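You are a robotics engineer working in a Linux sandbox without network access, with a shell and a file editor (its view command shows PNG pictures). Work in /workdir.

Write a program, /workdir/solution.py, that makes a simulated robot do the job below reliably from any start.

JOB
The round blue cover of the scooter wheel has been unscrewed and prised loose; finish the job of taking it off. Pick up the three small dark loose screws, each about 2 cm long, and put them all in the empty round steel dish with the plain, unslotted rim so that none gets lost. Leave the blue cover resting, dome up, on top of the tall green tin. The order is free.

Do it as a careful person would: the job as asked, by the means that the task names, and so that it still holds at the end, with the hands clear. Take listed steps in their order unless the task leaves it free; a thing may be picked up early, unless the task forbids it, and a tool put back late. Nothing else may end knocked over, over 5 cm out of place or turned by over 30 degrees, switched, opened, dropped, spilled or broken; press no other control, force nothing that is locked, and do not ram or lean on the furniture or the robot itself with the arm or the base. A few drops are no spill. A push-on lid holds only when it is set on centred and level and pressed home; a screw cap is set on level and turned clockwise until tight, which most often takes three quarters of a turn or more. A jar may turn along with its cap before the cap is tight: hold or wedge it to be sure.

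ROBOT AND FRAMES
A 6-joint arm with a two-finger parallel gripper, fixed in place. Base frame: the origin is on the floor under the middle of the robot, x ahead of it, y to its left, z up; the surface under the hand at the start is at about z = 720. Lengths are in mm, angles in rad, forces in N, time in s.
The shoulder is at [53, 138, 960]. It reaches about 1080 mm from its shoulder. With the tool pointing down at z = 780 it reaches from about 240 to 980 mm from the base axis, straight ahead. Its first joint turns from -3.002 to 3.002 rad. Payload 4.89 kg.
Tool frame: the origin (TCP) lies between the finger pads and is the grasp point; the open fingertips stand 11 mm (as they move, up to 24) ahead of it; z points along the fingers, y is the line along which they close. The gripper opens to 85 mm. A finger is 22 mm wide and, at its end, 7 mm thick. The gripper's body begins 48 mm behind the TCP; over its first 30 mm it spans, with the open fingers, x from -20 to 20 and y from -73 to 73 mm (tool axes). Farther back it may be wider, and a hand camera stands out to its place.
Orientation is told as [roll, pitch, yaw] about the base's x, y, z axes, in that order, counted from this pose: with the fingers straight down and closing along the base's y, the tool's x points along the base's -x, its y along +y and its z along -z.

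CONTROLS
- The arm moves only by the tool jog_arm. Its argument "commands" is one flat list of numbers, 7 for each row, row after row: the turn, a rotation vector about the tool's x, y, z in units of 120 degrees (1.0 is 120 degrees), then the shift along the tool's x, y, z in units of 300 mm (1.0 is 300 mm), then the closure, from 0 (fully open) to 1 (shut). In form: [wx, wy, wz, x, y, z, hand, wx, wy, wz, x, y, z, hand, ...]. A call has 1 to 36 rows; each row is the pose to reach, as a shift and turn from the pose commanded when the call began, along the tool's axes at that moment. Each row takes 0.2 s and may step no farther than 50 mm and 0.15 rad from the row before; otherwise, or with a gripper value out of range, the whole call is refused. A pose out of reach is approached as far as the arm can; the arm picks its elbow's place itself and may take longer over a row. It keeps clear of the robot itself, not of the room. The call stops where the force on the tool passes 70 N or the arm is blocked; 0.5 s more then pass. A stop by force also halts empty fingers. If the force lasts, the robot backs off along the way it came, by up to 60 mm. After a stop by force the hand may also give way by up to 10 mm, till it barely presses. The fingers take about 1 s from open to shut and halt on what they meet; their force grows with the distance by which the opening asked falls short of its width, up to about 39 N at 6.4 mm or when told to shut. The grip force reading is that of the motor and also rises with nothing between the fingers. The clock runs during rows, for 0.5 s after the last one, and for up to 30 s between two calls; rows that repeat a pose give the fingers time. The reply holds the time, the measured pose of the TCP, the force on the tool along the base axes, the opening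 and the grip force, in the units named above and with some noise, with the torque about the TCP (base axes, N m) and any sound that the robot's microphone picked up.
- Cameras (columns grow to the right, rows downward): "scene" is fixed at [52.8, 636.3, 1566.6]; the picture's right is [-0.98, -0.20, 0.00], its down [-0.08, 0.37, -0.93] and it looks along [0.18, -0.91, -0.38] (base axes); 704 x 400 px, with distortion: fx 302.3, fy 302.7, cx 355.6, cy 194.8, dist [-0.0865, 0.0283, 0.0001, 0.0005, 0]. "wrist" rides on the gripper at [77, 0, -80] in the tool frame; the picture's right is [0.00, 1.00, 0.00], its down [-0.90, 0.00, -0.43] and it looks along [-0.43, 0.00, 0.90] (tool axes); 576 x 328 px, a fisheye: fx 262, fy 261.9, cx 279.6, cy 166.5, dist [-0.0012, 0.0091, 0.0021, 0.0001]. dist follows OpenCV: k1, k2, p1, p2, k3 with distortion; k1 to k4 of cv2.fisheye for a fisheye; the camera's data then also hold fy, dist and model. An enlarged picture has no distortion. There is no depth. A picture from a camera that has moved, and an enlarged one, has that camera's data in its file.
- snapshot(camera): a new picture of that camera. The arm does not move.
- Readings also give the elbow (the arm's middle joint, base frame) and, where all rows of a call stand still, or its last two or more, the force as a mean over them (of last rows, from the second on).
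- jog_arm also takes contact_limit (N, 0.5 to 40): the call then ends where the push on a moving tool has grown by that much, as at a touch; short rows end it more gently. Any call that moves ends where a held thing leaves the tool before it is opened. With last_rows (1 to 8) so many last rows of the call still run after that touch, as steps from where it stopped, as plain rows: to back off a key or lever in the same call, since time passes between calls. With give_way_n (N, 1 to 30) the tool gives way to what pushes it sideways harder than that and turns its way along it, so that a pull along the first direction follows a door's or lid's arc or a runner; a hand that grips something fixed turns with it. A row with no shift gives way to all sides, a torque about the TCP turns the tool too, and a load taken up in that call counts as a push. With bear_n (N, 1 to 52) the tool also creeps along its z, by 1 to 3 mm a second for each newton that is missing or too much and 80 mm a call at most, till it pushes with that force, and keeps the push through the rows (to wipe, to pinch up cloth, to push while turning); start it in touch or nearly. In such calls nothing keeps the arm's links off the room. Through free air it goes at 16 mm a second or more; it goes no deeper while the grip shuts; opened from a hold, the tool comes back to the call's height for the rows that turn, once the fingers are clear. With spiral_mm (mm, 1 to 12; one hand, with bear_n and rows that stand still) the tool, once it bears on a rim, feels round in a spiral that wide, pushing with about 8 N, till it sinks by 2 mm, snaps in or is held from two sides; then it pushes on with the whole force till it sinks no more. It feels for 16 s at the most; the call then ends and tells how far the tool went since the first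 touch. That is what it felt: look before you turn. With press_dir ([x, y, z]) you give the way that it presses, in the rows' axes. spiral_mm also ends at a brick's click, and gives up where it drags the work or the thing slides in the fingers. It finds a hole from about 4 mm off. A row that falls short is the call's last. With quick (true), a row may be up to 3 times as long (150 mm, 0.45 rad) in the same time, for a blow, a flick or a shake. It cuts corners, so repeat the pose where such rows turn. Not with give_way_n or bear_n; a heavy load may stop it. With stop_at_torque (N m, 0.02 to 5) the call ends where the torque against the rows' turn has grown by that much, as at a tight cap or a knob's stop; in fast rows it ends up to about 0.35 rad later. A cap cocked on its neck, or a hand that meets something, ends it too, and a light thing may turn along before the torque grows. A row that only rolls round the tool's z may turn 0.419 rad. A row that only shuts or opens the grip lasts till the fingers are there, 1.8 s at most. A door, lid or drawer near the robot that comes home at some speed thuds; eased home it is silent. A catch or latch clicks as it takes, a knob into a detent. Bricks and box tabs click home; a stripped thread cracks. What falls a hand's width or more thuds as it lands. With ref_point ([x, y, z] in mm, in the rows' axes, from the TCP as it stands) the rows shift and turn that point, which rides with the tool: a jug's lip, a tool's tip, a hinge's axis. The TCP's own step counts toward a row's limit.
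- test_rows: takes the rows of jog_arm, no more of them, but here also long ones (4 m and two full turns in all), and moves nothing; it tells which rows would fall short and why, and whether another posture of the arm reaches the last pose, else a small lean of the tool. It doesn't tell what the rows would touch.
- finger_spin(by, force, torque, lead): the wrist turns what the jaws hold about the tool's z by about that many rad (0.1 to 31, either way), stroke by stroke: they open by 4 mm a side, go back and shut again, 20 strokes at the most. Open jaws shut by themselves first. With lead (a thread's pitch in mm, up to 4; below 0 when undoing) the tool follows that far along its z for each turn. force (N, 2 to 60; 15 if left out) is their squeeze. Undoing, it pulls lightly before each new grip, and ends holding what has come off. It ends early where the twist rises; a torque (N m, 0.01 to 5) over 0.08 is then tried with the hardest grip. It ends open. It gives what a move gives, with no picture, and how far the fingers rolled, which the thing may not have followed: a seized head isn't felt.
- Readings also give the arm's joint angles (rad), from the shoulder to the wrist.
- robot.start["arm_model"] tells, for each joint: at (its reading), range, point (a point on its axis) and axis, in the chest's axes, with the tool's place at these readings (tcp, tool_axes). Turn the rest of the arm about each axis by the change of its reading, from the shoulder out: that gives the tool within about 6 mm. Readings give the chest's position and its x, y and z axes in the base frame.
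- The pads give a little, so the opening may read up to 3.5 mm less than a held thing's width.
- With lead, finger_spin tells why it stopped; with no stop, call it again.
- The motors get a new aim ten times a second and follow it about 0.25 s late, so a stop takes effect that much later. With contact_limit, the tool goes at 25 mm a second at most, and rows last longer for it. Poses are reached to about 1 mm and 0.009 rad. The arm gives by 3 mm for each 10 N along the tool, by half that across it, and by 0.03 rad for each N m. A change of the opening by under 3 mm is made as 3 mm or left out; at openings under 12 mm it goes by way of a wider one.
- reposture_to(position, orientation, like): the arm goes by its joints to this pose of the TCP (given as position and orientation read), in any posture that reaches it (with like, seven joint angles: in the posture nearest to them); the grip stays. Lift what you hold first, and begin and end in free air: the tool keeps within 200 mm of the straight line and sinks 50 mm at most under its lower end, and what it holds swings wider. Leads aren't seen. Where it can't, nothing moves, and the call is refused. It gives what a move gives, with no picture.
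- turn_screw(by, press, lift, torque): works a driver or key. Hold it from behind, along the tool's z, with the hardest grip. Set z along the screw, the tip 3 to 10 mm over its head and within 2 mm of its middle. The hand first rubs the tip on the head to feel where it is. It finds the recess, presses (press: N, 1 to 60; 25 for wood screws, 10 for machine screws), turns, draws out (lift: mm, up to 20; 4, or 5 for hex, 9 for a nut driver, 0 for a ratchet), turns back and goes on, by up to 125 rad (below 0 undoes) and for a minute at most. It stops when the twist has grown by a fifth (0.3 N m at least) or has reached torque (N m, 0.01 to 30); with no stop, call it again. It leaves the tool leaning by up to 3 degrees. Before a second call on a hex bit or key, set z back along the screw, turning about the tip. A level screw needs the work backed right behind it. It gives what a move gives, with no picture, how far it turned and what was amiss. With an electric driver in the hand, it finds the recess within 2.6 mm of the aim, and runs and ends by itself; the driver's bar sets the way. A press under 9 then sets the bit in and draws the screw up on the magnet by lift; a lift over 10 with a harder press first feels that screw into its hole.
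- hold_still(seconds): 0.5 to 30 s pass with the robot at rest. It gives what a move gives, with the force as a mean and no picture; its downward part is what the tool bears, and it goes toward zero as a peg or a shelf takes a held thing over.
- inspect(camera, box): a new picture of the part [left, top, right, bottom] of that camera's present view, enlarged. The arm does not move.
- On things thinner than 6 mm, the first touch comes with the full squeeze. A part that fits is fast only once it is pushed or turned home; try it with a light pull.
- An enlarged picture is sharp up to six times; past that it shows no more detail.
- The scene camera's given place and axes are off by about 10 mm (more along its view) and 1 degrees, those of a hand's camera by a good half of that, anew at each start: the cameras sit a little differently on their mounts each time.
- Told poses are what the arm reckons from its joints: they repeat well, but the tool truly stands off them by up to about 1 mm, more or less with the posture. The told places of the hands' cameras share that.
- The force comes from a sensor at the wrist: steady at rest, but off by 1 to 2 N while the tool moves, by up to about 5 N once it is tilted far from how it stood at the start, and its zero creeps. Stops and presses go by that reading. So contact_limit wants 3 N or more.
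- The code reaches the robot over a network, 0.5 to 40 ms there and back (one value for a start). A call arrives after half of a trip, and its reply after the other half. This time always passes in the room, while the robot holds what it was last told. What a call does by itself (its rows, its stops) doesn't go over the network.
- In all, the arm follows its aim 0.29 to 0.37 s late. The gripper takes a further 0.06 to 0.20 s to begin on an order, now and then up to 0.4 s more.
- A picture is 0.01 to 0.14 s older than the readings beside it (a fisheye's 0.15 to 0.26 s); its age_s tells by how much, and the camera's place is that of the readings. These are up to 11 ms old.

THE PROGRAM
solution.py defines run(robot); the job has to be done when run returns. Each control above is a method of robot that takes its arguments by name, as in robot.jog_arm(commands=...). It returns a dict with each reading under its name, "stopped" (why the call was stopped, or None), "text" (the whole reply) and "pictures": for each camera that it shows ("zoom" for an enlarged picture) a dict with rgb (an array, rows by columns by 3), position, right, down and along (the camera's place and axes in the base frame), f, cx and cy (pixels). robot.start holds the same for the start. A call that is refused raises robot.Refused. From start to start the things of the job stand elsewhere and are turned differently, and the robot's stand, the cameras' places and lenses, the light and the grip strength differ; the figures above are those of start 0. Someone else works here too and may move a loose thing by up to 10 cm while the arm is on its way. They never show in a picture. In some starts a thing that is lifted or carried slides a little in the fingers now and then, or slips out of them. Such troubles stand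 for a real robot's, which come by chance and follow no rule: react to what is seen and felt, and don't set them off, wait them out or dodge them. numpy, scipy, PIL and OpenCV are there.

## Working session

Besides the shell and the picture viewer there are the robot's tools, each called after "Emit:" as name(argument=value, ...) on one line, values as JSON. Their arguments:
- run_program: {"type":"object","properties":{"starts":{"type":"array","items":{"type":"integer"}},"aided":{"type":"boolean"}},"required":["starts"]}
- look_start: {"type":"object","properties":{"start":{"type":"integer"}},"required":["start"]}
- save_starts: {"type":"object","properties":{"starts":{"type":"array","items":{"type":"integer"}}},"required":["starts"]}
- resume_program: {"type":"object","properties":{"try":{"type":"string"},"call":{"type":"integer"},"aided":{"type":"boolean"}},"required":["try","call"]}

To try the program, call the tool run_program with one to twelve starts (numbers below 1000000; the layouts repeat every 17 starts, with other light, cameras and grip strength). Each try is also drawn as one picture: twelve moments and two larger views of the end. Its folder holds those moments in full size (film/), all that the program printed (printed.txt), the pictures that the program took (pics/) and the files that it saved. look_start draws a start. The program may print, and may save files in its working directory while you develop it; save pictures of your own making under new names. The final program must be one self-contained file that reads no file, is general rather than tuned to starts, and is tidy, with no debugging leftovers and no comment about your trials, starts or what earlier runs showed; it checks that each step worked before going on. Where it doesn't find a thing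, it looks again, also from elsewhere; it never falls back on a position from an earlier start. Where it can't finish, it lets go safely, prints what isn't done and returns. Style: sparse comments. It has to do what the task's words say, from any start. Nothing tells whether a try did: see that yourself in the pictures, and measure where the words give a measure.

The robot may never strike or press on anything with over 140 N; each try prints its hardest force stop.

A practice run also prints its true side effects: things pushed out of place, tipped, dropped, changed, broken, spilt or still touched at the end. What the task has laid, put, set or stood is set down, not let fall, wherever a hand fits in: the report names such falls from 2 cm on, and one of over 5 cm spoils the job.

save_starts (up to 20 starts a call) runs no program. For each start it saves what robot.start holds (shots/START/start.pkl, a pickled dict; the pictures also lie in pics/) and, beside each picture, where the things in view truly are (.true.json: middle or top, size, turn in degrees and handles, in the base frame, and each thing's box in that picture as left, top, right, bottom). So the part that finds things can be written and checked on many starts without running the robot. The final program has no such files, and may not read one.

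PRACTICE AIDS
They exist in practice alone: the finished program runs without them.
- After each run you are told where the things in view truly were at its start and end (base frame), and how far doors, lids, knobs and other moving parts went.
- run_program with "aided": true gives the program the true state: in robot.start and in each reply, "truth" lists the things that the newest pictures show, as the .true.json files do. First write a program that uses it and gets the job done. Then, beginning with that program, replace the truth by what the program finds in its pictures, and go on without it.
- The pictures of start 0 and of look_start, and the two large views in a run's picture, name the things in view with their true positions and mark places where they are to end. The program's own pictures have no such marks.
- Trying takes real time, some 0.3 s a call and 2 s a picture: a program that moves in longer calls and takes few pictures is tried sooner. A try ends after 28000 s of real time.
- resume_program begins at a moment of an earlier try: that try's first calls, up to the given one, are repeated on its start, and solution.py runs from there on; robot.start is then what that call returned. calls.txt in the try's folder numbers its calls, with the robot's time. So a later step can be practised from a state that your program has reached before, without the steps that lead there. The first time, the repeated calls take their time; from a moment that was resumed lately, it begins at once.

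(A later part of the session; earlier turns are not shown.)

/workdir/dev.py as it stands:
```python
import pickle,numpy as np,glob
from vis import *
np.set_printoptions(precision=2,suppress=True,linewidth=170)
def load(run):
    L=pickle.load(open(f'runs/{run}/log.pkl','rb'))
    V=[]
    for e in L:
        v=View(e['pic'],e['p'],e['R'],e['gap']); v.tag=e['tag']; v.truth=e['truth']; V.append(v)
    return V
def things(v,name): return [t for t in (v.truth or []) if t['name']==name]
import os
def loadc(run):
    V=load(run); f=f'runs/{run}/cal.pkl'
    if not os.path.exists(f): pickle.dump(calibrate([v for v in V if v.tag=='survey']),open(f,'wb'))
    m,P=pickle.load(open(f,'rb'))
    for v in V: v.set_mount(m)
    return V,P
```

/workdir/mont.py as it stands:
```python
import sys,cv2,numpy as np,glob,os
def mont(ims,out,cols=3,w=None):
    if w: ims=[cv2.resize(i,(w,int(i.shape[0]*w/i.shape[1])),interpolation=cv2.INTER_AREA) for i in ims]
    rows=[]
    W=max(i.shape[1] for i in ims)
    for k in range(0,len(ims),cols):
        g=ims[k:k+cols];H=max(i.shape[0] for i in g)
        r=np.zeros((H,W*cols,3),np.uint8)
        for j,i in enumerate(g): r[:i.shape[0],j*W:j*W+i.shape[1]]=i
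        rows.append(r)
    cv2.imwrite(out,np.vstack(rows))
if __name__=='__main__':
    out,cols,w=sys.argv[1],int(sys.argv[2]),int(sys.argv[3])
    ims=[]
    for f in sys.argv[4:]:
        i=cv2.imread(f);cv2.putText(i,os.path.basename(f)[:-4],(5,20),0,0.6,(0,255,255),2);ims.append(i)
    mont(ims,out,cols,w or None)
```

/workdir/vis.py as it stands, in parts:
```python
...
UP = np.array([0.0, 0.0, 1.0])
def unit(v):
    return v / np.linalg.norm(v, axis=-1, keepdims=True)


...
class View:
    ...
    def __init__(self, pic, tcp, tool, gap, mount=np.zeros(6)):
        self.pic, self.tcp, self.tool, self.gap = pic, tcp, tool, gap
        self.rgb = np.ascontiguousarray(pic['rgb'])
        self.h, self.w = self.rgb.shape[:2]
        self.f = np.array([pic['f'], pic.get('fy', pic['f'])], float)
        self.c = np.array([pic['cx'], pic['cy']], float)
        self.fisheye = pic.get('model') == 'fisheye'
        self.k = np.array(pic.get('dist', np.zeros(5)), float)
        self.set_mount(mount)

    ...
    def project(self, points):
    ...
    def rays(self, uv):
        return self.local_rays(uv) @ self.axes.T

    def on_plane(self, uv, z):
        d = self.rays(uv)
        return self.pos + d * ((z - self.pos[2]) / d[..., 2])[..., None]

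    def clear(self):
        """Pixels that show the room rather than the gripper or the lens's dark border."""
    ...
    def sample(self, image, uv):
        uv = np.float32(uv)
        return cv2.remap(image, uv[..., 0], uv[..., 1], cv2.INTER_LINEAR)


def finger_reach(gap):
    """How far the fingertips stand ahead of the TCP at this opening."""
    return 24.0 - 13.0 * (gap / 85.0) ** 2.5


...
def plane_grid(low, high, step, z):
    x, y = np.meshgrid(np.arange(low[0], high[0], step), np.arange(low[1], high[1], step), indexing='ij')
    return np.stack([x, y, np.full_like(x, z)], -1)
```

View /workdir/v/a.png

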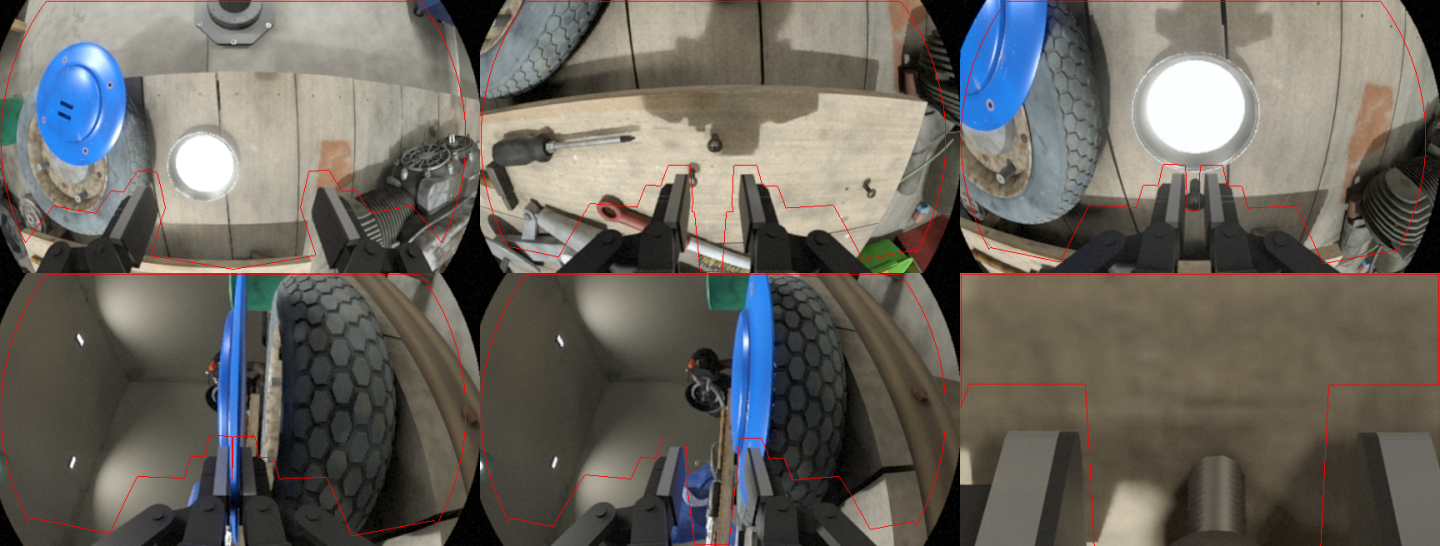

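View /workdir/v/b.png

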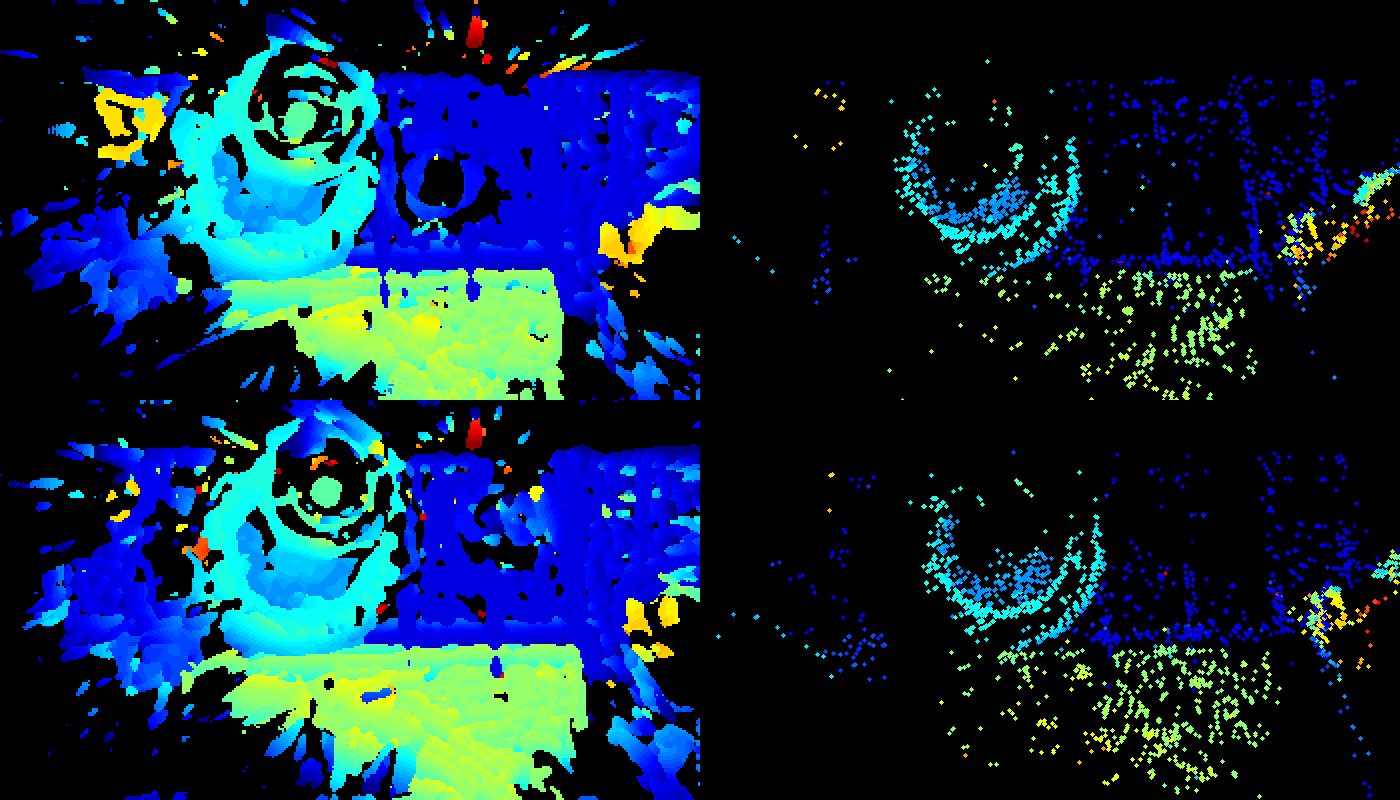

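```bash
cd /workdir; cat >> vis.py <<'EOF'


def frame_on(axis):
    """Two unit vectors square to the axis and to each other."""
    a = unit(np.cross(axis, np.eye(3)[np.argmin(abs(axis))]))
    return a, np.cross(axis, a)


def solid(profile, base, axis, n=48):
    """Points on a body of revolution whose profile is a list of (radius, height)."""
    a, b = frame_on(axis)
    t = np.arange(n) * 2 * np.pi / n
    ring = np.cos(t)[:, None] * a + np.sin(t)[:, None] * b
    return np.concatenate([base + r * ring + h * axis for r, h in profile])


def colour_masks(view):
    rgb = cv2.GaussianBlur(view.rgb.astype(np.float32), (0, 0), 0.7)
    r, g, b = cv2.split(rgb)
    blue = b - np.maximum(r, g) > 0.22 * b + 8
    green = (g - r > 0.3 * g + 4) & (g > 1.05 * b)
    return dict(blue=blue, green=green)


def outlines(view, colour):
    """For each large patch of the colour, the rays along the unhidden part of its outline."""
    masks = colour_masks(view)
    mask = cv2.morphologyEx(np.uint8(masks[colour]), cv2.MORPH_OPEN, np.ones((2, 2), np.uint8), anchor=(0, 0))
    free = view.clear().copy()
    if colour == 'green':
        free[ndimage.binary_dilation(masks['blue'], iterations=3)] = 0
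    free = cv2.erode(free, np.ones((5, 5), np.uint8))
    found = []
    mask = cv2.resize(np.float32(masks[colour]), None, fx=3, fy=3, interpolation=cv2.INTER_LINEAR) > 0.45
    for contour in cv2.findContours(np.uint8(mask), cv2.RETR_EXTERNAL, cv2.CHAIN_APPROX_NONE)[0]:
        if cv2.contourArea(contour) > 9 * 500:
            uv = (contour[::8, 0] + 0.5) / 3 - 0.5
            uv = uv[free[tuple(np.int32(np.round(uv)).T[::-1])] > 0]
            if len(uv) > 20:
                found.append(view.rays(uv))
    return found


def outline_error(view, rays, points):
    """How far (mm) each ray passes outside the convex outline of the points."""
    d = points - view.pos
    reach = np.linalg.norm(d.mean(0))
    along = unit(unit(d).mean(0))
    across = np.column_stack(frame_on(along))
    flat = d @ across / np.maximum(d @ along, 1.0)[:, None]
    hull = flat[cv2.convexHull(np.float32(flat), returnPoints=False)[:, 0]]
    normal = unit((np.roll(hull, -1, 0) - hull) @ [[0, -1], [1, 0]])
    cos = np.maximum(rays @ along, 0.1)
    seen = rays @ across / cos[:, None]
    return reach * cos * (seen @ normal.T - np.sum(normal * hull, 1)).max(1)
EOF
cat > t4.py <<'EOF'
from dev import *
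from mont import mont
import time
def tr(V,name):
    for v in V:
        if things(v,name): return things(v,name)[0]
for run in sorted(glob.glob('runs/005*')):
    V,P=loadc(run[5:])
    S=[v for v in V if v.tag in('survey','cover0','cover1','cover2','cover3')]
    c=np.array(tr(S,'wheel cover')['centre'],float); t=np.array(tr(S,'grease tin')['centre'],float)
    def model(x): return solid([(x[5],0),(x[5]-1,2),(x[6],x[7]),(40,x[8]-1.5),(5,x[8])],x[:3],unit(np.array([x[3]/100,x[4]/100,1])))
    x0=np.r_[c-[0,0,10],0,0,133,76,16,20]
    O=[(v,o) for v in S for o in outlines(v,'blue') if np.median(abs(outline_error(v,o,model(x0))))<15]
    f=lambda x:np.concatenate([outline_error(v,o,model(x)) for v,o in O]+[(x[5:]-x0[5:])*0.1])
    r=optimize.least_squares(f,x0,loss='cauchy',f_scale=1,diff_step=1e-4)
    print('cover',r.x-np.r_[c,np.zeros(6)],len(O),np.median(abs(r.fun)).round(2),(abs(r.fun)<2.5).mean().round(2))
    S+=[v for v in V if v.tag in('carry','overtin','held')]
    def model(x): return solid([(x[2],0),(x[3],x[4]-8),(x[3],x[4])],np.r_[x[:2],720],UP)
    x0=np.r_[t[:2],75,77,178]
    O=[(v,o) for v in S for o in outlines(v,'green') if np.median(abs(outline_error(v,o,model(x0))))<15]
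    f=lambda x:np.concatenate([outline_error(v,o,model(x)) for v,o in O])
    r=optimize.least_squares(f,x0,loss='cauchy',f_scale=1,diff_step=1e-4)
    print('   tin',r.x-np.r_[t[:2],np.zeros(3)],len(O),np.median(abs(r.fun)).round(2),(abs(r.fun)<2.5).mean().round(2))
ims=[]
for run,tag,i in [('005_start13','survey',4),('005_start1','survey',5),('005_start3','cover1',0),('005_start13','cover3',0),('005_start13','overtin',0),('005_start3','carry',0),('005_start8','overtin',0),('005_start7','placed',0),('005_start7','placed2',0)]:
    V,P=loadc(run); v=[v for v in V if v.tag==tag][i]; im=v.rgb[...,::-1].copy()
    for col,k in (('blue',(0,255,255)),('green',(0,0,255))):
        for o in outlines(v,col):
            for u in v.project(v.pos+o): cv2.circle(im,(int(round(u[0])),int(round(u[1]))),1,k,-1)
    ims.append(im)
mont(ims,'v/a.png',3,500)
EOF
python3 t4.py
```

```text
cover [  0.78   0.88 -11.31  -2.82   1.95 135.03  64.69  17.5   22.15] 12 0.57 0.92
   tin [  0.4   -0.67  74.65  71.89 176.24] 9 1.52 0.64
cover [ -0.53   0.14 -10.29  -3.2    2.33 135.51  61.93  18.23  22.55] 12 0.71 0.88
   tin [  0.54  -1.04  73.45  72.63 178.97] 10 1.78 0.64
cover [  0.     1.21 -10.98  -3.08   2.04 135.55  67.69  16.75  22.55] 13 0.64 0.88
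   tin [  0.02   1.33  73.73  74.65 177.65] 11 1.46 0.68
cover [ -0.63   0.84 -11.73  -2.63   2.05 135.44  68.32  16.69  22.87] 11 0.62 0.86
   tin [ -0.72  -0.72  74.92  72.18 176.21] 10 1.71 0.64
cover [ -0.92   0.51 -11.01  -2.86   2.38 135.3   61.78  17.77  22.05] 12 0.61 0.88
   tin [ -0.88  -0.65  74.2   72.16 177.81] 10 1.92 0.59
cover [  0.67  -0.13 -11.23  -2.94   2.06 135.44  63.79  17.81  22.52] 12 0.63 0.88
   tin [  0.84  -0.4   73.52  74.03 176.81] 14 1.77 0.62
```

View /workdir/v/a.png

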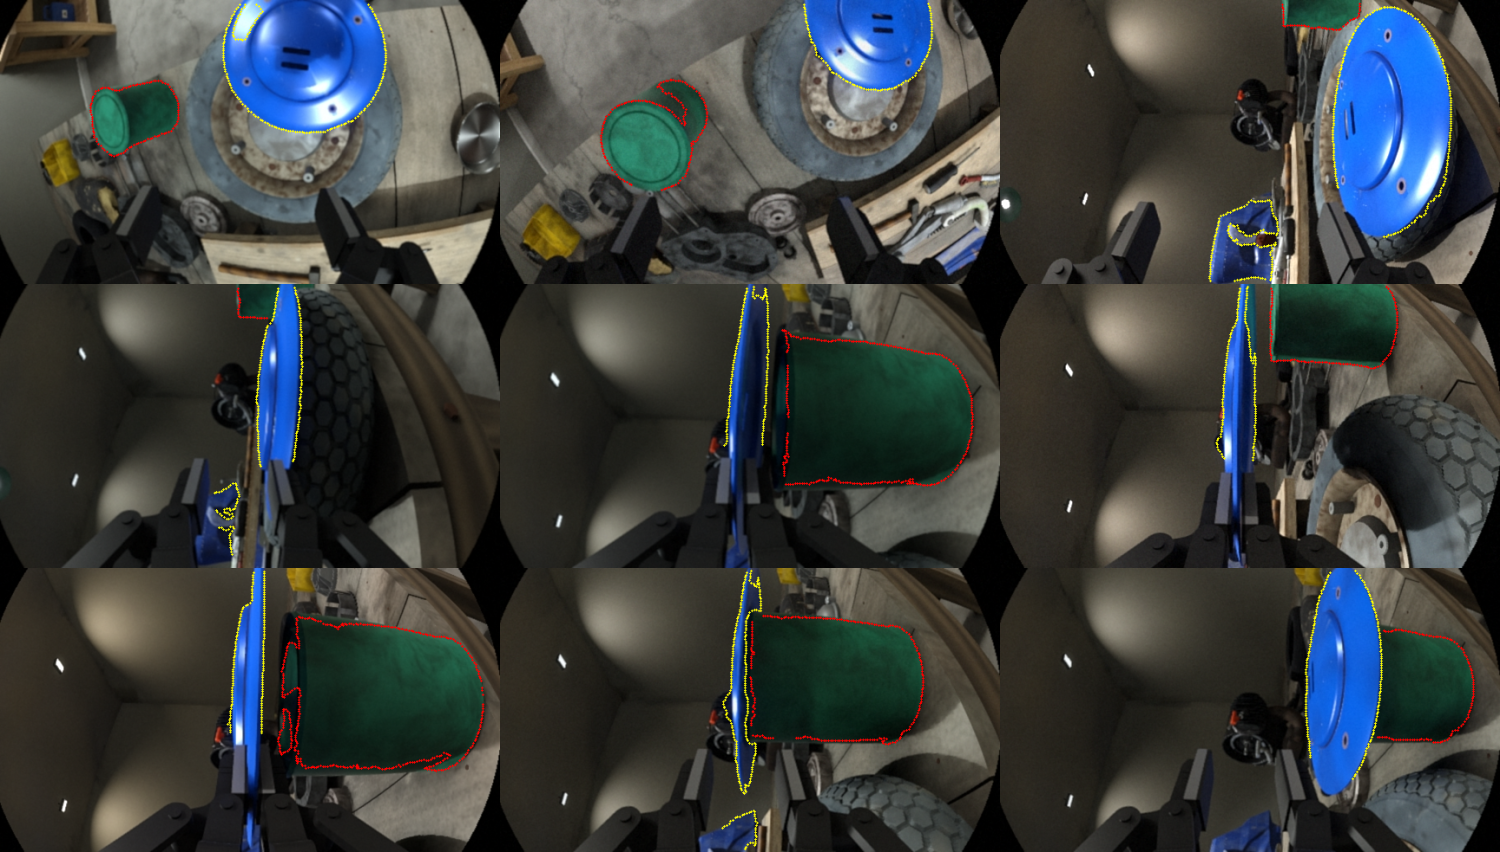

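```bash
cd /workdir; python3 - <<'EOF'
s=open('vis.py').read()
a=s.index('def colour_masks'); b=s.index('def outline_error')
s=s[:a]+'''def colour_strength(view, colour):
    """Positive where the picture shows the colour, crossing zero halfway up a blurred edge."""
    r, g, b = cv2.split(cv2.GaussianBlur(view.rgb.astype(np.float32), (0, 0), 0.8))
    if colour == 'blue':
        chroma, least = b - (r + 2 * g) / 3, 0.2 * b + 7
    else:
        chroma, least = np.minimum(g - r, 4 * (g - b)) - 2 * np.maximum(r - b, 0), 0.13 * g + 2.5
    return chroma - np.maximum(least, 0.45 * cv2.dilate(chroma, np.ones((5, 5), np.uint8)))


def outlines(view, colour):
    """For each large patch of the colour, the rays along the unhidden part of its outline."""
    free = view.clear().copy()
    if colour == 'green':
        free[ndimage.binary_dilation(colour_strength(view, 'blue') > 0, iterations=3)] = 0
    free = cv2.erode(free, np.ones((5, 5), np.uint8))
    mask = np.uint8(cv2.resize(colour_strength(view, colour), None, fx=3, fy=3) > 0)
    mask = cv2.morphologyEx(mask, cv2.MORPH_OPEN, np.ones((5, 5), np.uint8))
    mask = cv2.morphologyEx(mask, cv2.MORPH_CLOSE, np.ones((13, 13), np.uint8))
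    found = []
    for contour in cv2.findContours(mask, cv2.RETR_EXTERNAL, cv2.CHAIN_APPROX_NONE)[0]:
        if cv2.contourArea(contour) > 9 * 500:
            uv = (contour[::8, 0] + 0.5) / 3 - 0.5
            uv = uv[free[tuple(np.int32(np.round(uv)).T[::-1])] > 0]
            if len(uv) > 20:
                found.append(view.rays(uv))
    return found


'''+s[b:]
open('vis.py','w').write(s)
EOF
python3 t4.py
cat > t5.py <<'EOF'
from dev import *
from mont import mont
V,P=loadc('005_start13')
for v in [v for v in V if v.tag in('overdishz',)][:1]+[v for v in V if v.tag=='survey'][4:5]:
    c=np.array(things(v,'steel parts dish')[0]['centre'],float)
ims=[]
for run in ('005_start13','005_start8'):
  V,P=loadc(run)
  for v in [v for v in V if v.tag in('overdishz',)][:1]+[v for v in V if v.tag=='survey'][3:5]:
    c=np.array(things(v,'steel parts dish')[0]['centre'],float)
    G=plane_grid(c-100,c+100,0.45,762.)
    im=v.sample(v.rgb,v.project(G))[...,::-1].copy()
    for r,z,k in ((74,762,(0,0,255)),(62,723,(0,255,0)),):
        Q=solid([(r,0)],np.r_[c[:2],z],UP); Q=v.on_plane(v.project(Q),762)
        for q in Q: cv2.circle(im,(int(round((q[1]-c[1]+100)/.45)),int(round((q[0]-c[0]+100)/.45))),1,k,-1)
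    ims.append(im)
mont(ims,'v/b.png',3)
EOF
python3 t5.py
```

```text
cover [  0.88   0.64 -11.37  -2.57   1.53 134.57  66.19  17.03  21.44] 12 0.39 0.91
   tin [  0.37  -0.62  75.2   73.37 177.71] 9 0.74 0.88
cover [ -0.44  -0.34 -10.43  -3.01   1.73 134.97  63.63  17.65  21.73] 12 0.5 0.87
   tin [ -0.28   0.82  74.25  74.76 179.87] 10 0.9 0.84
cover [  0.09   0.92 -11.07  -2.72   1.54 135.06  64.26  17.38  21.63] 13 0.43 0.9
   tin [ -0.09   1.87  74.83  75.09 178.9 ] 11 0.69 0.89
cover [ -0.64   0.48 -11.65  -2.62   1.37 134.95  64.03  17.2   21.73] 11 0.44 0.86
   tin [ -0.86  -0.16  75.56  73.88 177.52] 10 0.83 0.82
cover [ -0.9    0.2  -10.99  -2.75   1.75 134.78  63.19  17.25  21.32] 12 0.41 0.89
   tin [ -1.05   0.22  74.68  74.38 178.73] 10 0.88 0.78
cover [  0.72  -0.45 -11.27  -2.69   1.54 134.93  64.36  17.49  21.78] 12 0.44 0.86
   tin [  0.91  -0.3   74.63  74.12 178.12] 13 0.86 0.84
```

View /workdir/v/b.png

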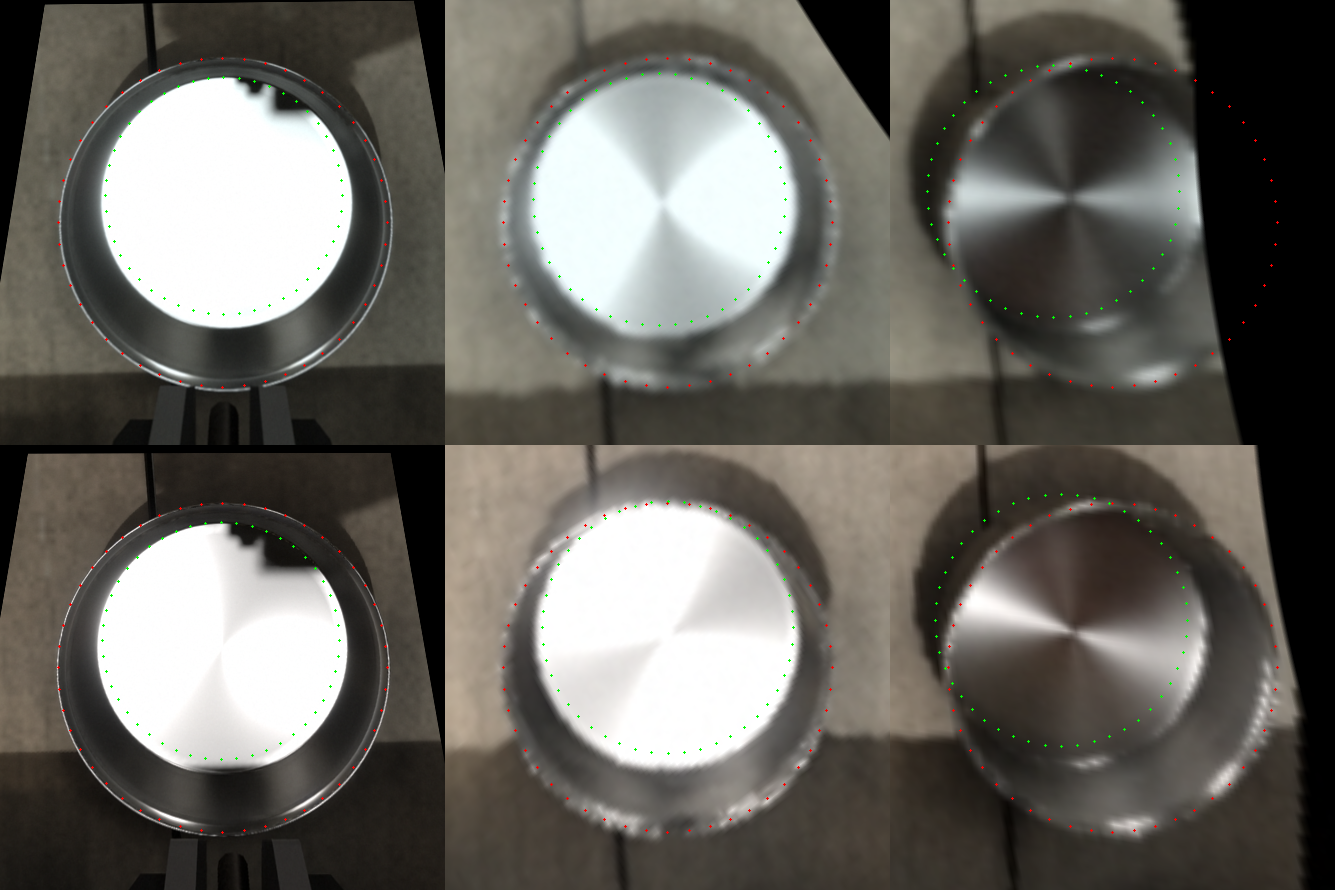

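```bash
cd /workdir; cat >> vis.py <<'EOF'


DISH = ((75.0, 42.0), (63.5, 14.0))
COVER = ((134.5, 0.0), (133.5, 2.0), (64.0, 17.3), (40.0, 20.0), (5.0, 21.5))
TIN = ((74.7, 0.0), (74.7, 178.0))
HEAD = ((5.9, 15.8), (6.0, 17.4), (5.2, 18.8), (3.0, 19.9))
SHANK = ((2.6, 0.0), (2.9, 0.7), (2.9, 15.8))


def edge_field(image, blur, soft):
    """Edges as doubled-angle vectors whose length saturates at 1, whatever the lighting."""
    log = cv2.GaussianBlur(np.log(image.astype(np.float32) + 10), (0, 0), blur)
    gx, gy = (cv2.Sobel(log, cv2.CV_32F, *d, scale=0.125) for d in ((1, 0), (0, 1)))
    gx, gy = (np.dstack([g.mean(-1), 3 * (g[..., 0] - g[..., 2])]) for g in (gx, gy))
    energy = (gx * gx + gy * gy).sum(-1) + soft ** 2
    return np.dstack([(gx * gx - gy * gy).sum(-1) / energy, 2 * (gx * gy).sum(-1) / energy])


def find_dish(views, table, low, high):
    """Middle of the best match for the dish's rim, floor and blank inside, and its score."""
    step, pad = 2.0, 90
    v, u = np.mgrid[-42:43, -42:43] * step
    rho, phi = np.hypot(u, v), np.arctan2(v, u)
    total = weight = 0.0
    for view, (radius, height) in itertools.product(views, DISH):
        grid = plane_grid(np.subtract(low, pad), np.add(high, pad), step, table + height)
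        uv = view.project(grid)
        shrink = max(0.5, 0.4 * step * view.f[0] / (view.pos[2] - table))
        flat = view.sample(cv2.GaussianBlur(view.rgb, (0, 0), shrink), uv)
        steep = -unit(grid - view.pos)[..., 2]
        seen = cv2.erode(view.sample(view.clear(), uv), np.ones((5, 5), np.uint8)) * np.float32(np.clip(3 * steep - 2, 0, 1))
        edges = edge_field(flat, 0.7, 0.03) * seen[..., None]
        ring = np.float32(np.exp(-0.5 * ((rho - radius) / 1.6) ** 2))
        kernel = ring / ring.sum()
        if height < DISH[0][1]:
            inside = np.float32((rho > 15) & (rho < radius - 9))
            kernel = kernel - inside / inside.sum()
        total = total + sum(cv2.filter2D(edges[..., i], -1, np.float32(kernel * f(2 * phi))) for i, f in enumerate((np.cos, np.sin)))
        weight = weight + cv2.filter2D(seen, -1, ring / ring.sum())
    score = total / np.maximum(weight, 0.3 * weight.max() + 1.0)
    best = np.unravel_index(score.argmax(), score.shape)
    return grid[best][:2], float(score[best]), score, grid
EOF
cat > t6.py <<'EOF'
from dev import *
import time
for run in sorted(glob.glob('runs/005*')):
    V,P=loadc(run[5:])
    S=[v for v in V if v.tag=='survey']
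    c=np.array([things(v,'steel parts dish') for v in S if things(v,'steel parts dish')][0][0]['centre'][:2])
    def rep(tag,vs,lo,hi):
        t=time.time();p,s,M,G=find_dish(vs,720.,lo,hi)
        far=np.linalg.norm(G[...,:2]-p,axis=-1)>25; M2=np.where(far,M,0)
        return f'{tag} {p-c} {s:.2f}/{M2.max():.2f} '+(f'{G[np.unravel_index(M2.argmax(),M.shape)][:2]} {time.time()-t:.1f}s' if tag=='all' else '')
    print(rep('all',S,(400,-850),(950,350)))
    for tag in ('overdish','overdishz','after'):
        print('   ',*[rep(tag,[v],c-120,c+120) for v in V if v.tag==tag])
EOF
python3 t6.py
```

```text
all [1. 0.] 0.94/0.28 [ 518. -274.] 2.4s
    overdish [0. 0.] 0.84/0.25  overdish [0. 0.] 0.84/0.26  overdish [0. 0.] 0.85/0.27 
    overdishz [0. 0.] 0.89/0.22  overdishz [0. 0.] 0.90/0.24  overdishz [0. 0.] 0.89/0.24 
    after [0. 0.] 0.88/0.30  after [0. 0.] 0.88/0.29  after [0. 0.] 0.89/0.30 
all [-1. -1.] 0.93/0.27 [ 516. -278.] 2.7s
    overdish [0. 0.] 0.86/0.20  overdish [0. 0.] 0.87/0.20  overdish [0. 0.] 0.85/0.21 
    overdishz [0. 0.] 0.91/0.22  overdishz [0. 0.] 0.94/0.23  overdishz [0. 0.] 0.92/0.23 
    after [-2.  0.] 0.87/0.23  after [0. 0.] 0.86/0.26  after [-2.  0.] 0.88/0.24 
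all [-1.  1.] 0.93/0.29 [684. 104.] 2.5s
    overdish [0. 2.] 0.82/0.24  overdish [0. 0.] 0.82/0.23  overdish [0. 2.] 0.81/0.23 
    overdishz [0. 2.] 0.86/0.25  overdishz [0. 2.] 0.87/0.25  overdishz [0. 2.] 0.87/0.24 
    after [0. 0.] 0.88/0.24  after [0. 0.] 0.88/0.23  after [0. 0.] 0.89/0.24 
all [-1.  1.] 0.90/0.34 [ 518. -336.] 2.4s
    overdish [-2.  0.] 0.77/0.21  overdish [-2.  0.] 0.77/0.21  overdish [-2.  0.] 0.78/0.21 
    overdishz [0. 2.] 0.86/0.20  overdishz [0. 2.] 0.87/0.22  overdishz [0. 2.] 0.86/0.22 
    after [-2.  0.] 0.82/0.19  after [-2.  0.] 0.84/0.20  after [-2.  0.] 0.80/0.20 
all [-2.  1.] 0.92/0.31 [ 568. -334.] 2.3s
    overdish [-2.  0.] 0.85/0.25  overdish [-2.  0.] 0.85/0.25  overdish [-2.  0.] 0.83/0.26 
    overdishz [0. 0.] 0.90/0.24  overdishz [0. 0.] 0.90/0.24  overdishz [0. 0.] 0.90/0.24 
    after [-2.  0.] 0.87/0.27  after [-2.  0.] 0.87/0.27  after [-2.  0.] 0.88/0.27 
all [ 1. -1.] 0.90/0.32 [768.  62.] 2.7s
    overdish [0. 0.] 0.77/0.23  overdish [0. 0.] 0.77/0.24  overdish [0. 0.] 0.77/0.24 
    overdishz [0. 0.] 0.88/0.24  overdishz [0. 0.] 0.88/0.23  overdishz [0. 2.] 0.83/0.23 
    after [0. 0.] 0.86/0.25  after [0. 0.] 0.86/0.25  after [0. 0.] 0.85/0.25 
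```

```bash
cd /workdir; python3 - <<'EOF'
s=open('vis.py').read()
s=s.replace("return grid[best][:2], float(score[best]), score, grid","return grid[best][:2], float(score[best])")
s+='''

class Screw:
    """A screw on a level surface: standing on its tip, or lying with its head toward a heading."""

    def __init__(self, xy, level, heading=None, score=0.0):
        self.level, self.heading, self.score = level, heading, score
        self.standing = heading is None
        self.centre = np.array([xy[0], xy[1], level + (10.0 if self.standing else 4.6)])
        self.axis = UP if self.standing else np.array([0.982 * np.cos(heading), 0.982 * np.sin(heading), 0.189])

    def outline(self, view):
        """Pixels along the silhouette, and its normals there."""
        tip = self.centre - 10 * self.axis
        hulls = [cv2.convexHull(np.float32(view.project(solid(part, tip, self.axis, 20))))[:, 0] for part in (HEAD, SHANK)]
        points, normals = [], []
        for hull, other, count in zip(hulls, hulls[::-1], (30, 32)):
            side = np.roll(hull, -1, 0) - hull
            length = np.linalg.norm(side, axis=1)
            ends = np.cumsum(length)
            at = (np.arange(count) + 0.5) / count * ends[-1]
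            i = np.searchsorted(ends, at)
            p = hull[i] + side[i] * (1 - (ends[i] - at) / length[i])[:, None]
            edge = np.roll(other, -1, 0) - other
            outside = ((p[:, None] - other) * edge[:, ::-1] * [1, -1]).sum(-1).max(1) > 0
            points.append(p[outside])
            normals.append(unit(side[i][outside] @ [[0, -1], [1, 0]]))
        return np.concatenate(points), np.concatenate(normals)


class ScrewMatcher:
    """Scores screws near one spot by how well their silhouette lies on edges in the views."""

    def __init__(self, views, spot):
        self.views = []
        for view in views:
            uv = view.project(spot)
            size = 32 * np.linalg.norm(view.project(spot + view.axes[:, 0]) - uv)
            if not view.sample(view.clear(), uv[None, None])[0, 0]:
                continue
            zoom = 96 / size
            v, u = np.mgrid[:192, :192]
            where = np.stack([u - 96, v - 96], -1) / zoom + uv
            patch = view.sample(cv2.GaussianBlur(view.rgb.astype(np.float32), (0, 0), max(0.3, 0.4 / zoom)), where)
            seen = view.sample(view.clear(), where)[..., None]
            log = np.log(patch.mean(-1) + 10)
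            fields = [np.dstack([edge_field(patch, blur, 0.05 / blur), cv2.GaussianBlur(log, (0, 0), blur)]) * seen for blur in (2.2, 1.0)]
            self.views.append((view, uv, zoom, fields))

    def score(self, screw, shifts, fine):
        total = np.zeros(len(shifts))
        for view, uv, zoom, fields in self.views:
            points, normals = screw.outline(view)
            moved = view.project(screw.centre + np.c_[shifts, np.zeros(len(shifts))]) - view.project(screw.centre)
            at = (points - uv + moved[:, None]) * zoom + 96
            nx, ny = normals.T
            edge = view.sample(fields[fine], at)
            step = view.sample(fields[fine], at + 4 * normals)[..., 2] - view.sample(fields[fine], at - 4 * normals)[..., 2]
            aligned = edge[..., 0] * (nx * nx - ny * ny) + edge[..., 1] * 2 * nx * ny
            total += np.mean(0.7 * aligned + 0.3 * np.tanh(4 * step), 1)
        return total / max(len(self.views), 1)


def fit_screw(views, xy, level, reach=6.0):
    """The standing or lying screw that best explains the views within reach of xy."""
    matcher = ScrewMatcher(views, np.array([xy[0], xy[1], level + 8.0]))

    def best_near(xy, heading, reach, step, fine):
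        shifts = plane_grid((-reach, -reach), (reach + step / 2,) * 2, step, 0.0)[..., :2].reshape(-1, 2)
        scores = matcher.score(Screw(xy, level, heading), shifts, fine)
        return Screw(xy + shifts[scores.argmax()], level, heading, scores.max())

    def best(screws):
        return max(screws, key=lambda s: s.score)

    standing = best_near(xy, None, reach, 0.75, 0)
    lying = best(best_near(xy, h, reach, 0.75, 0) for h in np.arange(24) * np.pi / 12)
    return best([best_near(standing.centre[:2], None, 1.0, 0.2, 1)]
                + [best_near(lying.centre[:2], lying.heading + d, 1.0, 0.2, 1) for d in np.linspace(-0.15, 0.15, 5)])


def dark_spots(views, level, low, high, most=25):
    """Places on a level where the views agree on a screw-sized dark patch, likeliest first."""
    disc = cv2.getStructuringElement(cv2.MORPH_ELLIPSE, (23, 23))
    maps = []
    for height in (5.0, 14.0):
        grid = plane_grid(low, high, 1.0, level + height)
        layers = []
        for view in views:
            uv = view.project(grid)
            log = cv2.GaussianBlur(np.log(view.sample(view.rgb, uv)[..., :2].mean(-1, dtype=np.float32) + 10), (0, 0), 1.0)
            dark = np.minimum(cv2.morphologyEx(log, cv2.MORPH_BLACKHAT, disc), 0.9)
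            blob = cv2.GaussianBlur(dark, (0, 0), 3.0) - 1.3 * (cv2.blur(dark, (45, 45)) * 2025 - cv2.blur(dark, (27, 27)) * 729) / 1296
            layers.append(np.where(cv2.erode(view.sample(view.clear(), uv), disc) > 0, blob, np.nan))
        count = np.isfinite(layers).sum(0)
        maps.append(np.nansum(layers, 0) / np.maximum(count, min(2, len(views))))
    blob = np.float32(np.max(maps, 0))
    peaks = np.argwhere((blob > 0.15) & (blob == cv2.dilate(blob, np.ones((15, 15), np.uint8))))
    peaks = peaks[np.argsort(-blob[tuple(peaks.T)])][:most]
    return grid[tuple(peaks.T)][:, :2], blob[tuple(peaks.T)]
'''
open('vis.py','w').write(s)
EOF
cat > t7.py <<'EOF'
from dev import *
import time
def err(s,T):
    if not T: return 'none'
    t=min(T,key=lambda t:np.linalg.norm(s.centre-t['centre'])); e=s.centre-t['centre']
    return f"({e[0]:.1f},{e[1]:.1f},{'S' if s.standing else 'L'}{'' if (t['tilt']<30)==s.standing else '!!'})" if np.linalg.norm(e)<8 else 'F'+str(s.centre[:2].round())
for run in sorted(glob.glob('runs/005*')):
    V,P=loadc(run[5:])
    S=[v for v in V if v.tag=='survey'][7:10]
    T=sum([things(v,'cover screw') for v in S],[])
    t=time.time();C,b=dark_spots(S,850.,(720,-400),(1150,320));t1=time.time()
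    F=[fit_screw(S,c,850.) for c in C]
    o=np.argsort([-f.score for f in F])
    print(run[9:],len(C),f'{t1-t:.1f} {time.time()-t1:.1f}s',*[f'{F[i].score:.2f}/{b[i]:.2f}#{i}{err(F[i],T)}' for i in o[:5]])
    for tag in ('hover','hoverz','aroundz'):
        out=[]
        for v in V:
            if v.tag==tag:
                T=things(v,'cover screw'); aim=v.tcp+v.tool[:,2]*(80 if tag!='aroundz' else 24)
                f=fit_screw([v],aim[:2]+[2,-2],850.,8); out.append(f'{f.score:.2f}{err(f,T)}')
        print('    ',tag,*out)
EOF
python3 t7.py
```

```text
start0 25 0.6 5.7s 0.73/0.61#3(0.2,0.8,S) 0.72/0.58#8(0.5,0.6,S) 0.71/0.60#5(0.6,1.0,S) 0.51/0.53#18F[990. -61.] 0.50/0.65#0F[1153. -381.]
     hover 0.90(0.7,0.6,S) 0.90(0.2,0.7,S) 0.81(0.3,0.6,L) 0.87(0.6,0.5,S)
     hoverz 0.92(1.1,1.0,S) 0.89(1.0,1.0,S) 0.78(1.0,0.9,L) 0.87(1.0,1.1,S)
     aroundz 0.58(1.0,1.0,S) 0.35F[907.  65.] 0.47(1.2,-0.6,L) 0.49(1.5,1.2,S)
start1 25 0.6 5.9s 0.70/0.59#5(-0.7,-0.5,S) 0.66/0.61#2(-0.4,-0.3,S) 0.58/0.55#13(-0.4,-0.2,S) 0.51/0.55#16F[990. -63.] 0.43/0.68#0F[1154. -382.]
     hover 0.86(0.2,0.2,S) 0.15F[857. 183.] 0.80(0.4,0.0,L) 0.85(0.1,-0.1,S)
     hoverz 0.85(0.5,0.5,S) 0.17F[856. 186.] 0.75(0.6,0.2,L) 0.89(0.5,0.3,S)
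     aroundz 0.58(0.9,0.2,S) 0.49(0.8,-0.1,L) 0.56(0.8,0.4,S)
start13 25 0.5 5.9s 0.63/0.55#7(0.0,0.8,S) 0.59/0.51#21(0.1,0.9,S) 0.59/0.52#17(0.0,0.8,S) 0.51/0.51#20F[990. -11.] 0.42/0.65#1F[ 969. -272.]
     hover 0.85(0.2,0.7,S) 0.83(0.2,0.7,S) 0.16F[902. 137.] 0.75(0.2,1.0,L)
     hoverz 0.89(0.5,1.1,S) 0.91(1.0,0.3,S) 0.18F[902. 137.] 0.66(-2.7,2.2,L)
     aroundz 0.54(0.6,1.2,S) 0.66(0.9,0.4,S) 0.63(0.6,1.3,L)
start3 25 0.4 3.6s 0.75/0.58#6(-1.5,1.0,S) 0.74/0.57#8(-1.2,0.8,S) 0.72/0.60#3(-1.1,1.0,S) 0.52/0.58#7F[ 989. -111.] 0.51/0.59#4F[ 959. -192.]
     hover 0.90(-0.3,1.1,S) 0.90(-0.7,1.1,S) 0.89(-0.5,0.9,S)
     hoverz 0.88(0.1,1.5,S) 0.92(-0.2,1.5,S) 0.90(0.1,1.2,S)
     aroundz 0.60(-0.1,1.2,S) 0.46(0.1,1.5,S) 0.52(0.2,1.4,S)
start7 25 0.4 3.2s 0.73/0.60#2(-0.8,0.0,S) 0.71/0.57#8(-0.9,0.3,S) 0.69/0.57#7(-0.9,0.2,S) 0.55/0.59#4F[1040. -112.] 0.43/0.49#20F[1030. -380.]
     hover 0.89(-0.7,1.1,S) 0.47(3.5,0.6,L!!) 0.44F[992.  96.]
     hoverz 0.89(-0.3,1.5,S) 0.54(3.5,0.8,L!!) 0.36(3.7,0.3,L!!)
     aroundz 0.45(-0.2,0.4,S) 0.65(0.9,1.3,S) 0.83(0.5,1.1,S)
start8 25 0.3 3.2s 0.74/0.64#0(0.2,-0.2,S) 0.72/0.59#7(0.2,-0.1,S) 0.72/0.63#3(0.2,0.0,S) 0.54/0.55#11F[1041.  -62.] 0.40/0.62#4F[ 996. -135.]
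     hover 0.89(0.7,0.1,S) 0.88(0.3,0.3,S) 0.87(0.6,0.2,S)
     hoverz 0.88(1.4,0.7,S) 0.88(0.9,0.7,S) 0.88(0.8,0.6,S)
     aroundz 0.68(0.9,0.4,S) 0.47(0.8,0.8,S) 0.62(0.8,0.7,S)
```

```bash
cd /workdir; python3 - <<'EOF'
s=open('vis.py').read()
s=s.replace("self.c = np.array([pic['cx'], pic['cy']], float)","self.c = np.array([pic['cx'], pic['cy']], float) - 0.5")
a=s.index('def dark_spots')
s=s[:a]+'''def dark_spots(views, level, low, high, most=20):
    """Places on a level where the views agree on a screw-sized dark patch, likeliest first."""
    angles = np.arange(12) * np.pi / 6
    ring = np.int32(np.round(16 * np.c_[np.cos(angles), np.sin(angles)]))
    maps = []
    for height in (5.0, 15.0):
        grid = plane_grid(np.subtract(low, 20), np.add(high, 20), 1.0, level + height)
        layers = []
        for view in views:
            uv = view.project(grid)
            log = cv2.GaussianBlur(np.log(view.sample(view.rgb, uv)[..., :2].mean(-1, dtype=np.float32) + 10), (0, 0), 2.0)
            around = np.sort([np.roll(log, shift, (0, 1)) for shift in ring], 0)
            contrast = np.minimum(around[:6].mean(0) - log, 0.9)
            seen = cv2.erode(view.sample(view.clear(), uv), np.ones((25, 25), np.uint8))
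            layers.append(np.where(seen > 0, contrast, np.nan))
        count = np.isfinite(layers).sum(0)
        maps.append(np.nansum(layers, 0) / np.maximum(count, min(2, len(views))))
    blob = cv2.GaussianBlur(np.float32(np.max(maps, 0)), (0, 0), 2.0)
    peak = (blob > 0.1) & (blob == cv2.dilate(blob, np.ones((15, 15), np.uint8)))
    peaks = np.argwhere(peak[20:-20, 20:-20]) + 20
    peaks = peaks[np.argsort(-blob[tuple(peaks.T)])][:most]
    return grid[tuple(peaks.T)][:, :2], blob[tuple(peaks.T)]
'''
open('vis.py','w').write(s)
EOF
rm runs/005*/cal.pkl; sed -i 's/aim=v.tcp+v.tool\[:,2\]\*(80 if tag!=.aroundz. else 24)/aim=min([np.array(t["centre"]) for t in T]+[v.tcp+v.tool[:,2]*60+[0,0,-35]],key=lambda c:np.linalg.norm(c-v.tcp-v.tool[:,2]*50))/' t7.py; python3 t7.py
cat > t8.py <<'EOF'
from dev import *
# finger midline in the tool frame, from the zoomed pictures
for run in sorted(glob.glob('runs/005*')):
    V,P=loadc(run[5:]); out=[]
    for v in V:
        if v.tag=='hoverz':
            tip=finger_reach(v.gap)
            y=np.arange(-26,26,0.05); 
            Q=np.stack(np.broadcast_arrays(11.0,y[None],np.linspace(tip-8,tip-3,12)[:,None]),-1)
            g=v.sample(v.rgb.astype(np.float32).mean(-1),v.project(v.tcp+Q@v.tool.T)).mean(0)
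            if g.min()==0: continue
            d=abs(np.gradient(ndimage.gaussian_filter1d(np.log(g+10),2)))
            sc=[(np.sum(d*np.interp(2*m-y,y,d)*(abs(abs(y)-17)<6)),m) for m in np.arange(-2,2,0.05)]
            out.append(max(sc)[1])
    print(run,np.array(out))
EOF
python3 t8.py
```

```text
start0 20 0.6 5.0s 0.73/0.59#4(0.2,0.8,S) 0.72/0.62#3(0.4,0.6,S) 0.71/0.53#7(0.6,1.0,S) 0.51/0.48#10F[991. -61.] 0.50/0.45#12F[ 979. -325.]
     hover 0.90(0.5,0.3,S) 0.90(0.2,0.3,S) 0.81(0.2,0.3,L) 0.87(0.4,0.3,S)
     hoverz 0.92(0.5,0.5,S) 0.92(0.4,0.5,S) 0.78(0.5,0.4,L) 0.89(0.4,0.5,S)
     aroundz 0.58(0.4,0.5,S) 0.36F[906.  65.] 0.48F[857.  17.] 0.49(0.8,0.8,S)
start1 20 0.6 4.1s 0.70/0.59#4(-0.7,-0.8,S) 0.66/0.66#1(-0.6,-0.6,S) 0.58/0.53#7(-0.4,-0.2,S) 0.51/0.51#11F[990. -63.] 0.45/0.41#19F[ 980. -329.]
     hover 0.86(-0.2,-0.2,S) 0.15F[857. 183.] 0.80(0.2,-0.2,L) 0.85(-0.1,-0.2,S)
     hoverz 0.85(-0.2,-0.1,S) 0.17F[855. 186.] 0.75(0.0,-0.2,L) 0.90(0.0,-0.2,S)
     aroundz 0.57(0.2,-0.2,S) 0.49(0.2,-0.5,L) 0.57(0.2,0.0,S)
start13 20 0.6 4.5s 0.63/0.55#3(-0.2,0.6,S) 0.59/0.48#8(0.0,0.8,S) 0.59/0.48#9(-0.0,0.8,S) 0.51/0.47#10F[991. -11.] 0.45/0.54#4F[ 978. -274.]
     hover 0.85(0.0,0.5,S) 0.83(0.0,0.8,S) 0.16F[902. 137.] 0.75(-0.1,0.9,L)
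     hoverz 0.89(0.2,0.7,S) 0.90(0.4,0.7,S) 0.19F[902. 137.] 0.76(0.2,0.7,L)
     aroundz 0.54(0.0,0.7,S) 0.67(0.4,0.7,S) 0.62(0.0,0.8,L)
start3 20 0.6 3.8s 0.75/0.58#6(-1.5,0.8,S) 0.74/0.60#4(-1.6,0.8,S) 0.72/0.66#2(-1.2,1.0,S) 0.51/0.86#0F[ 959. -192.] 0.51/0.54#7F[ 988. -111.]
     hover 0.90(-0.5,0.8,S) 0.90(-0.9,0.8,S) 0.89(-0.8,0.7,S)
     hoverz 0.88(-0.5,1.0,S) 0.92(-0.8,0.8,S) 0.91(-0.5,0.8,S)
     aroundz 0.60(-0.8,0.8,S) 0.46(-0.5,1.0,S) 0.52(-0.4,1.0,S)
start7 20 0.6 4.5s 0.70/0.57#4(-1.0,0.2,S) 0.69/0.59#2(-1.1,0.0,S) 0.66/0.57#5(-0.9,0.0,S) 0.47/0.50#6F[1039. -112.] 0.43/0.36#19F[1030. -380.]
     hover 0.90(-1.0,0.8,S) 0.90(0.0,0.3,S) 0.88(-0.5,0.5,S)
     hoverz 0.88(-0.8,0.8,S) 0.90(0.0,0.5,S) 0.87(-0.8,0.5,S)
     aroundz 0.45(-0.4,0.8,S) 0.66(0.4,0.9,S) 0.84(0.0,0.7,S)
start8 20 0.6 3.3s 0.74/0.65#3(0.1,-0.4,S) 0.72/0.63#4(0.1,-0.2,S) 0.72/0.62#5(0.2,-0.2,S) 0.54/0.53#8F[1041.  -62.] 0.47/0.40#18F[1031. -329.]
     hover 0.89(0.5,0.1,S) 0.87(0.0,0.1,S) 0.87(0.2,-0.1,S)
     hoverz 0.88(0.8,0.3,S) 0.87(0.2,0.3,S) 0.88(0.2,0.1,S)
     aroundz 0.68(0.2,0.2,S) 0.47(0.2,0.5,S) 0.62(0.0,0.3,S)
runs/005_start0 []
runs/005_start1 []
runs/005_start13 []
runs/005_start3 []
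runs/005_start7 []
runs/005_start8 []
```

```bash
cd /workdir; cat > t9.py <<'EOF'
from dev import *
import matplotlib
EOF
python3 t9.py 2>&1 | tail -1
cat > t9.py <<'EOF'
from dev import *
from mont import mont
def err(s,T):
    if not T: return 'none'
    t=min(T,key=lambda t:np.linalg.norm(s.centre-t['centre'])); e=s.centre-t['centre']
    return f"({'S' if s.standing else 'L'}{'' if (t['tilt']<30)==s.standing else '!!'})" if np.linalg.norm(e)<6 else 'F'
im=np.zeros((330,1500,3),np.uint8)
W={'0':(620,-350),'1':(620,-350),'3':(620,-400),'7':(670,-400),'8':(670,-350),'13':(620,-300)}
for run in sorted(glob.glob('runs/005*')):
    V,P=loadc(run[5:]); out=[]
    for v in V:
        if v.tag=='afterz':
            c=np.array(things(v,'steel parts dish')[0]['centre'][:2]); T=[t for t in things(v,'cover screw') if t['centre'][2]<760]
            C,b=dark_spots([v],734.,c-62,c+62,8); C=C[np.linalg.norm(C-c,axis=1)<62]
            F=sorted([fit_screw([v],x,734.) for x in C],key=lambda f:-f.score)
            out.append(f'{len(T)}:'+' '.join(f'{f.score:.2f}{err(f,T)}' for f in F[:len(T)+1]))
    print(*out,sep=' | ')
    r=np.linalg.norm(P[:,:2]-W[run[14:]],axis=1)
    for a,z in zip(r,P[:,2]):
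        if a<250: cv2.circle(im,(int(a*2.5),int((840-z)*2.5)),1,(255,255,255),-1)
    if run.endswith('t0'):
        h,e=np.histogram(P[:,2],np.arange(650,1000)); h=ndimage.gaussian_filter1d(h*1.,1.5); print([(e[i],round(h[i])) for i in np.argsort(-h) if h[i]==h[max(i-15,0):i+15].max()][:5])
cv2.circle(im,(425,int(73*2.5)),117,(0,0,255),1)
V,P=loadc('005_start7'); v=[v for v in V if v.tag=='placed'][0]
L=pickle.load(open('runs/003_start2/log.pkl','rb')); z=[e['pic']['rgb'] for e in L if e['pic']['rgb'].shape[0]==576][1]
z=np.rot90(z[:,150:300],-1)[...,::-1]; z=cv2.resize(z,None,fx=1.45,fy=1.45); im[:z.shape[0],660:660+z.shape[1]]=z
cv2.imwrite('v/a.png',im)
EOF
python3 t9.py
```

```text
ModuleNotFoundError: No module named 'matplotlib'
1:0.76(S) | 2:0.77(S) 0.67(L) | 3:0.76(S) 0.74(S) 0.69(L)
[(np.int64(719), 207), (np.int64(849), 134), (np.int64(808), 93), (np.int64(772), 76), (np.int64(887), 11)]
1:0.68F | 2:0.69F 0.67(L) | 3:0.78(S) 0.66(L) 0.65F 0.29F
1:0.76(S) | 2:0.77(S) 0.62(L!!) | 3:0.78(S) 0.76(L) 0.74(L)
1:0.72(S) 0.27F | 2:0.78(S) 0.74(S) 0.27F | 3:0.79(S) 0.79(S) 0.72(S) 0.29F
1:0.77(S) | 2:0.77(S) 0.68(S) | 3:0.78(S) 0.65(S) 0.64(S)
1:0.79(S) 0.30F | 2:0.79(S) 0.77(S) 0.31F | 3:0.78(S) 0.78(S) 0.77(S) 0.31F
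```

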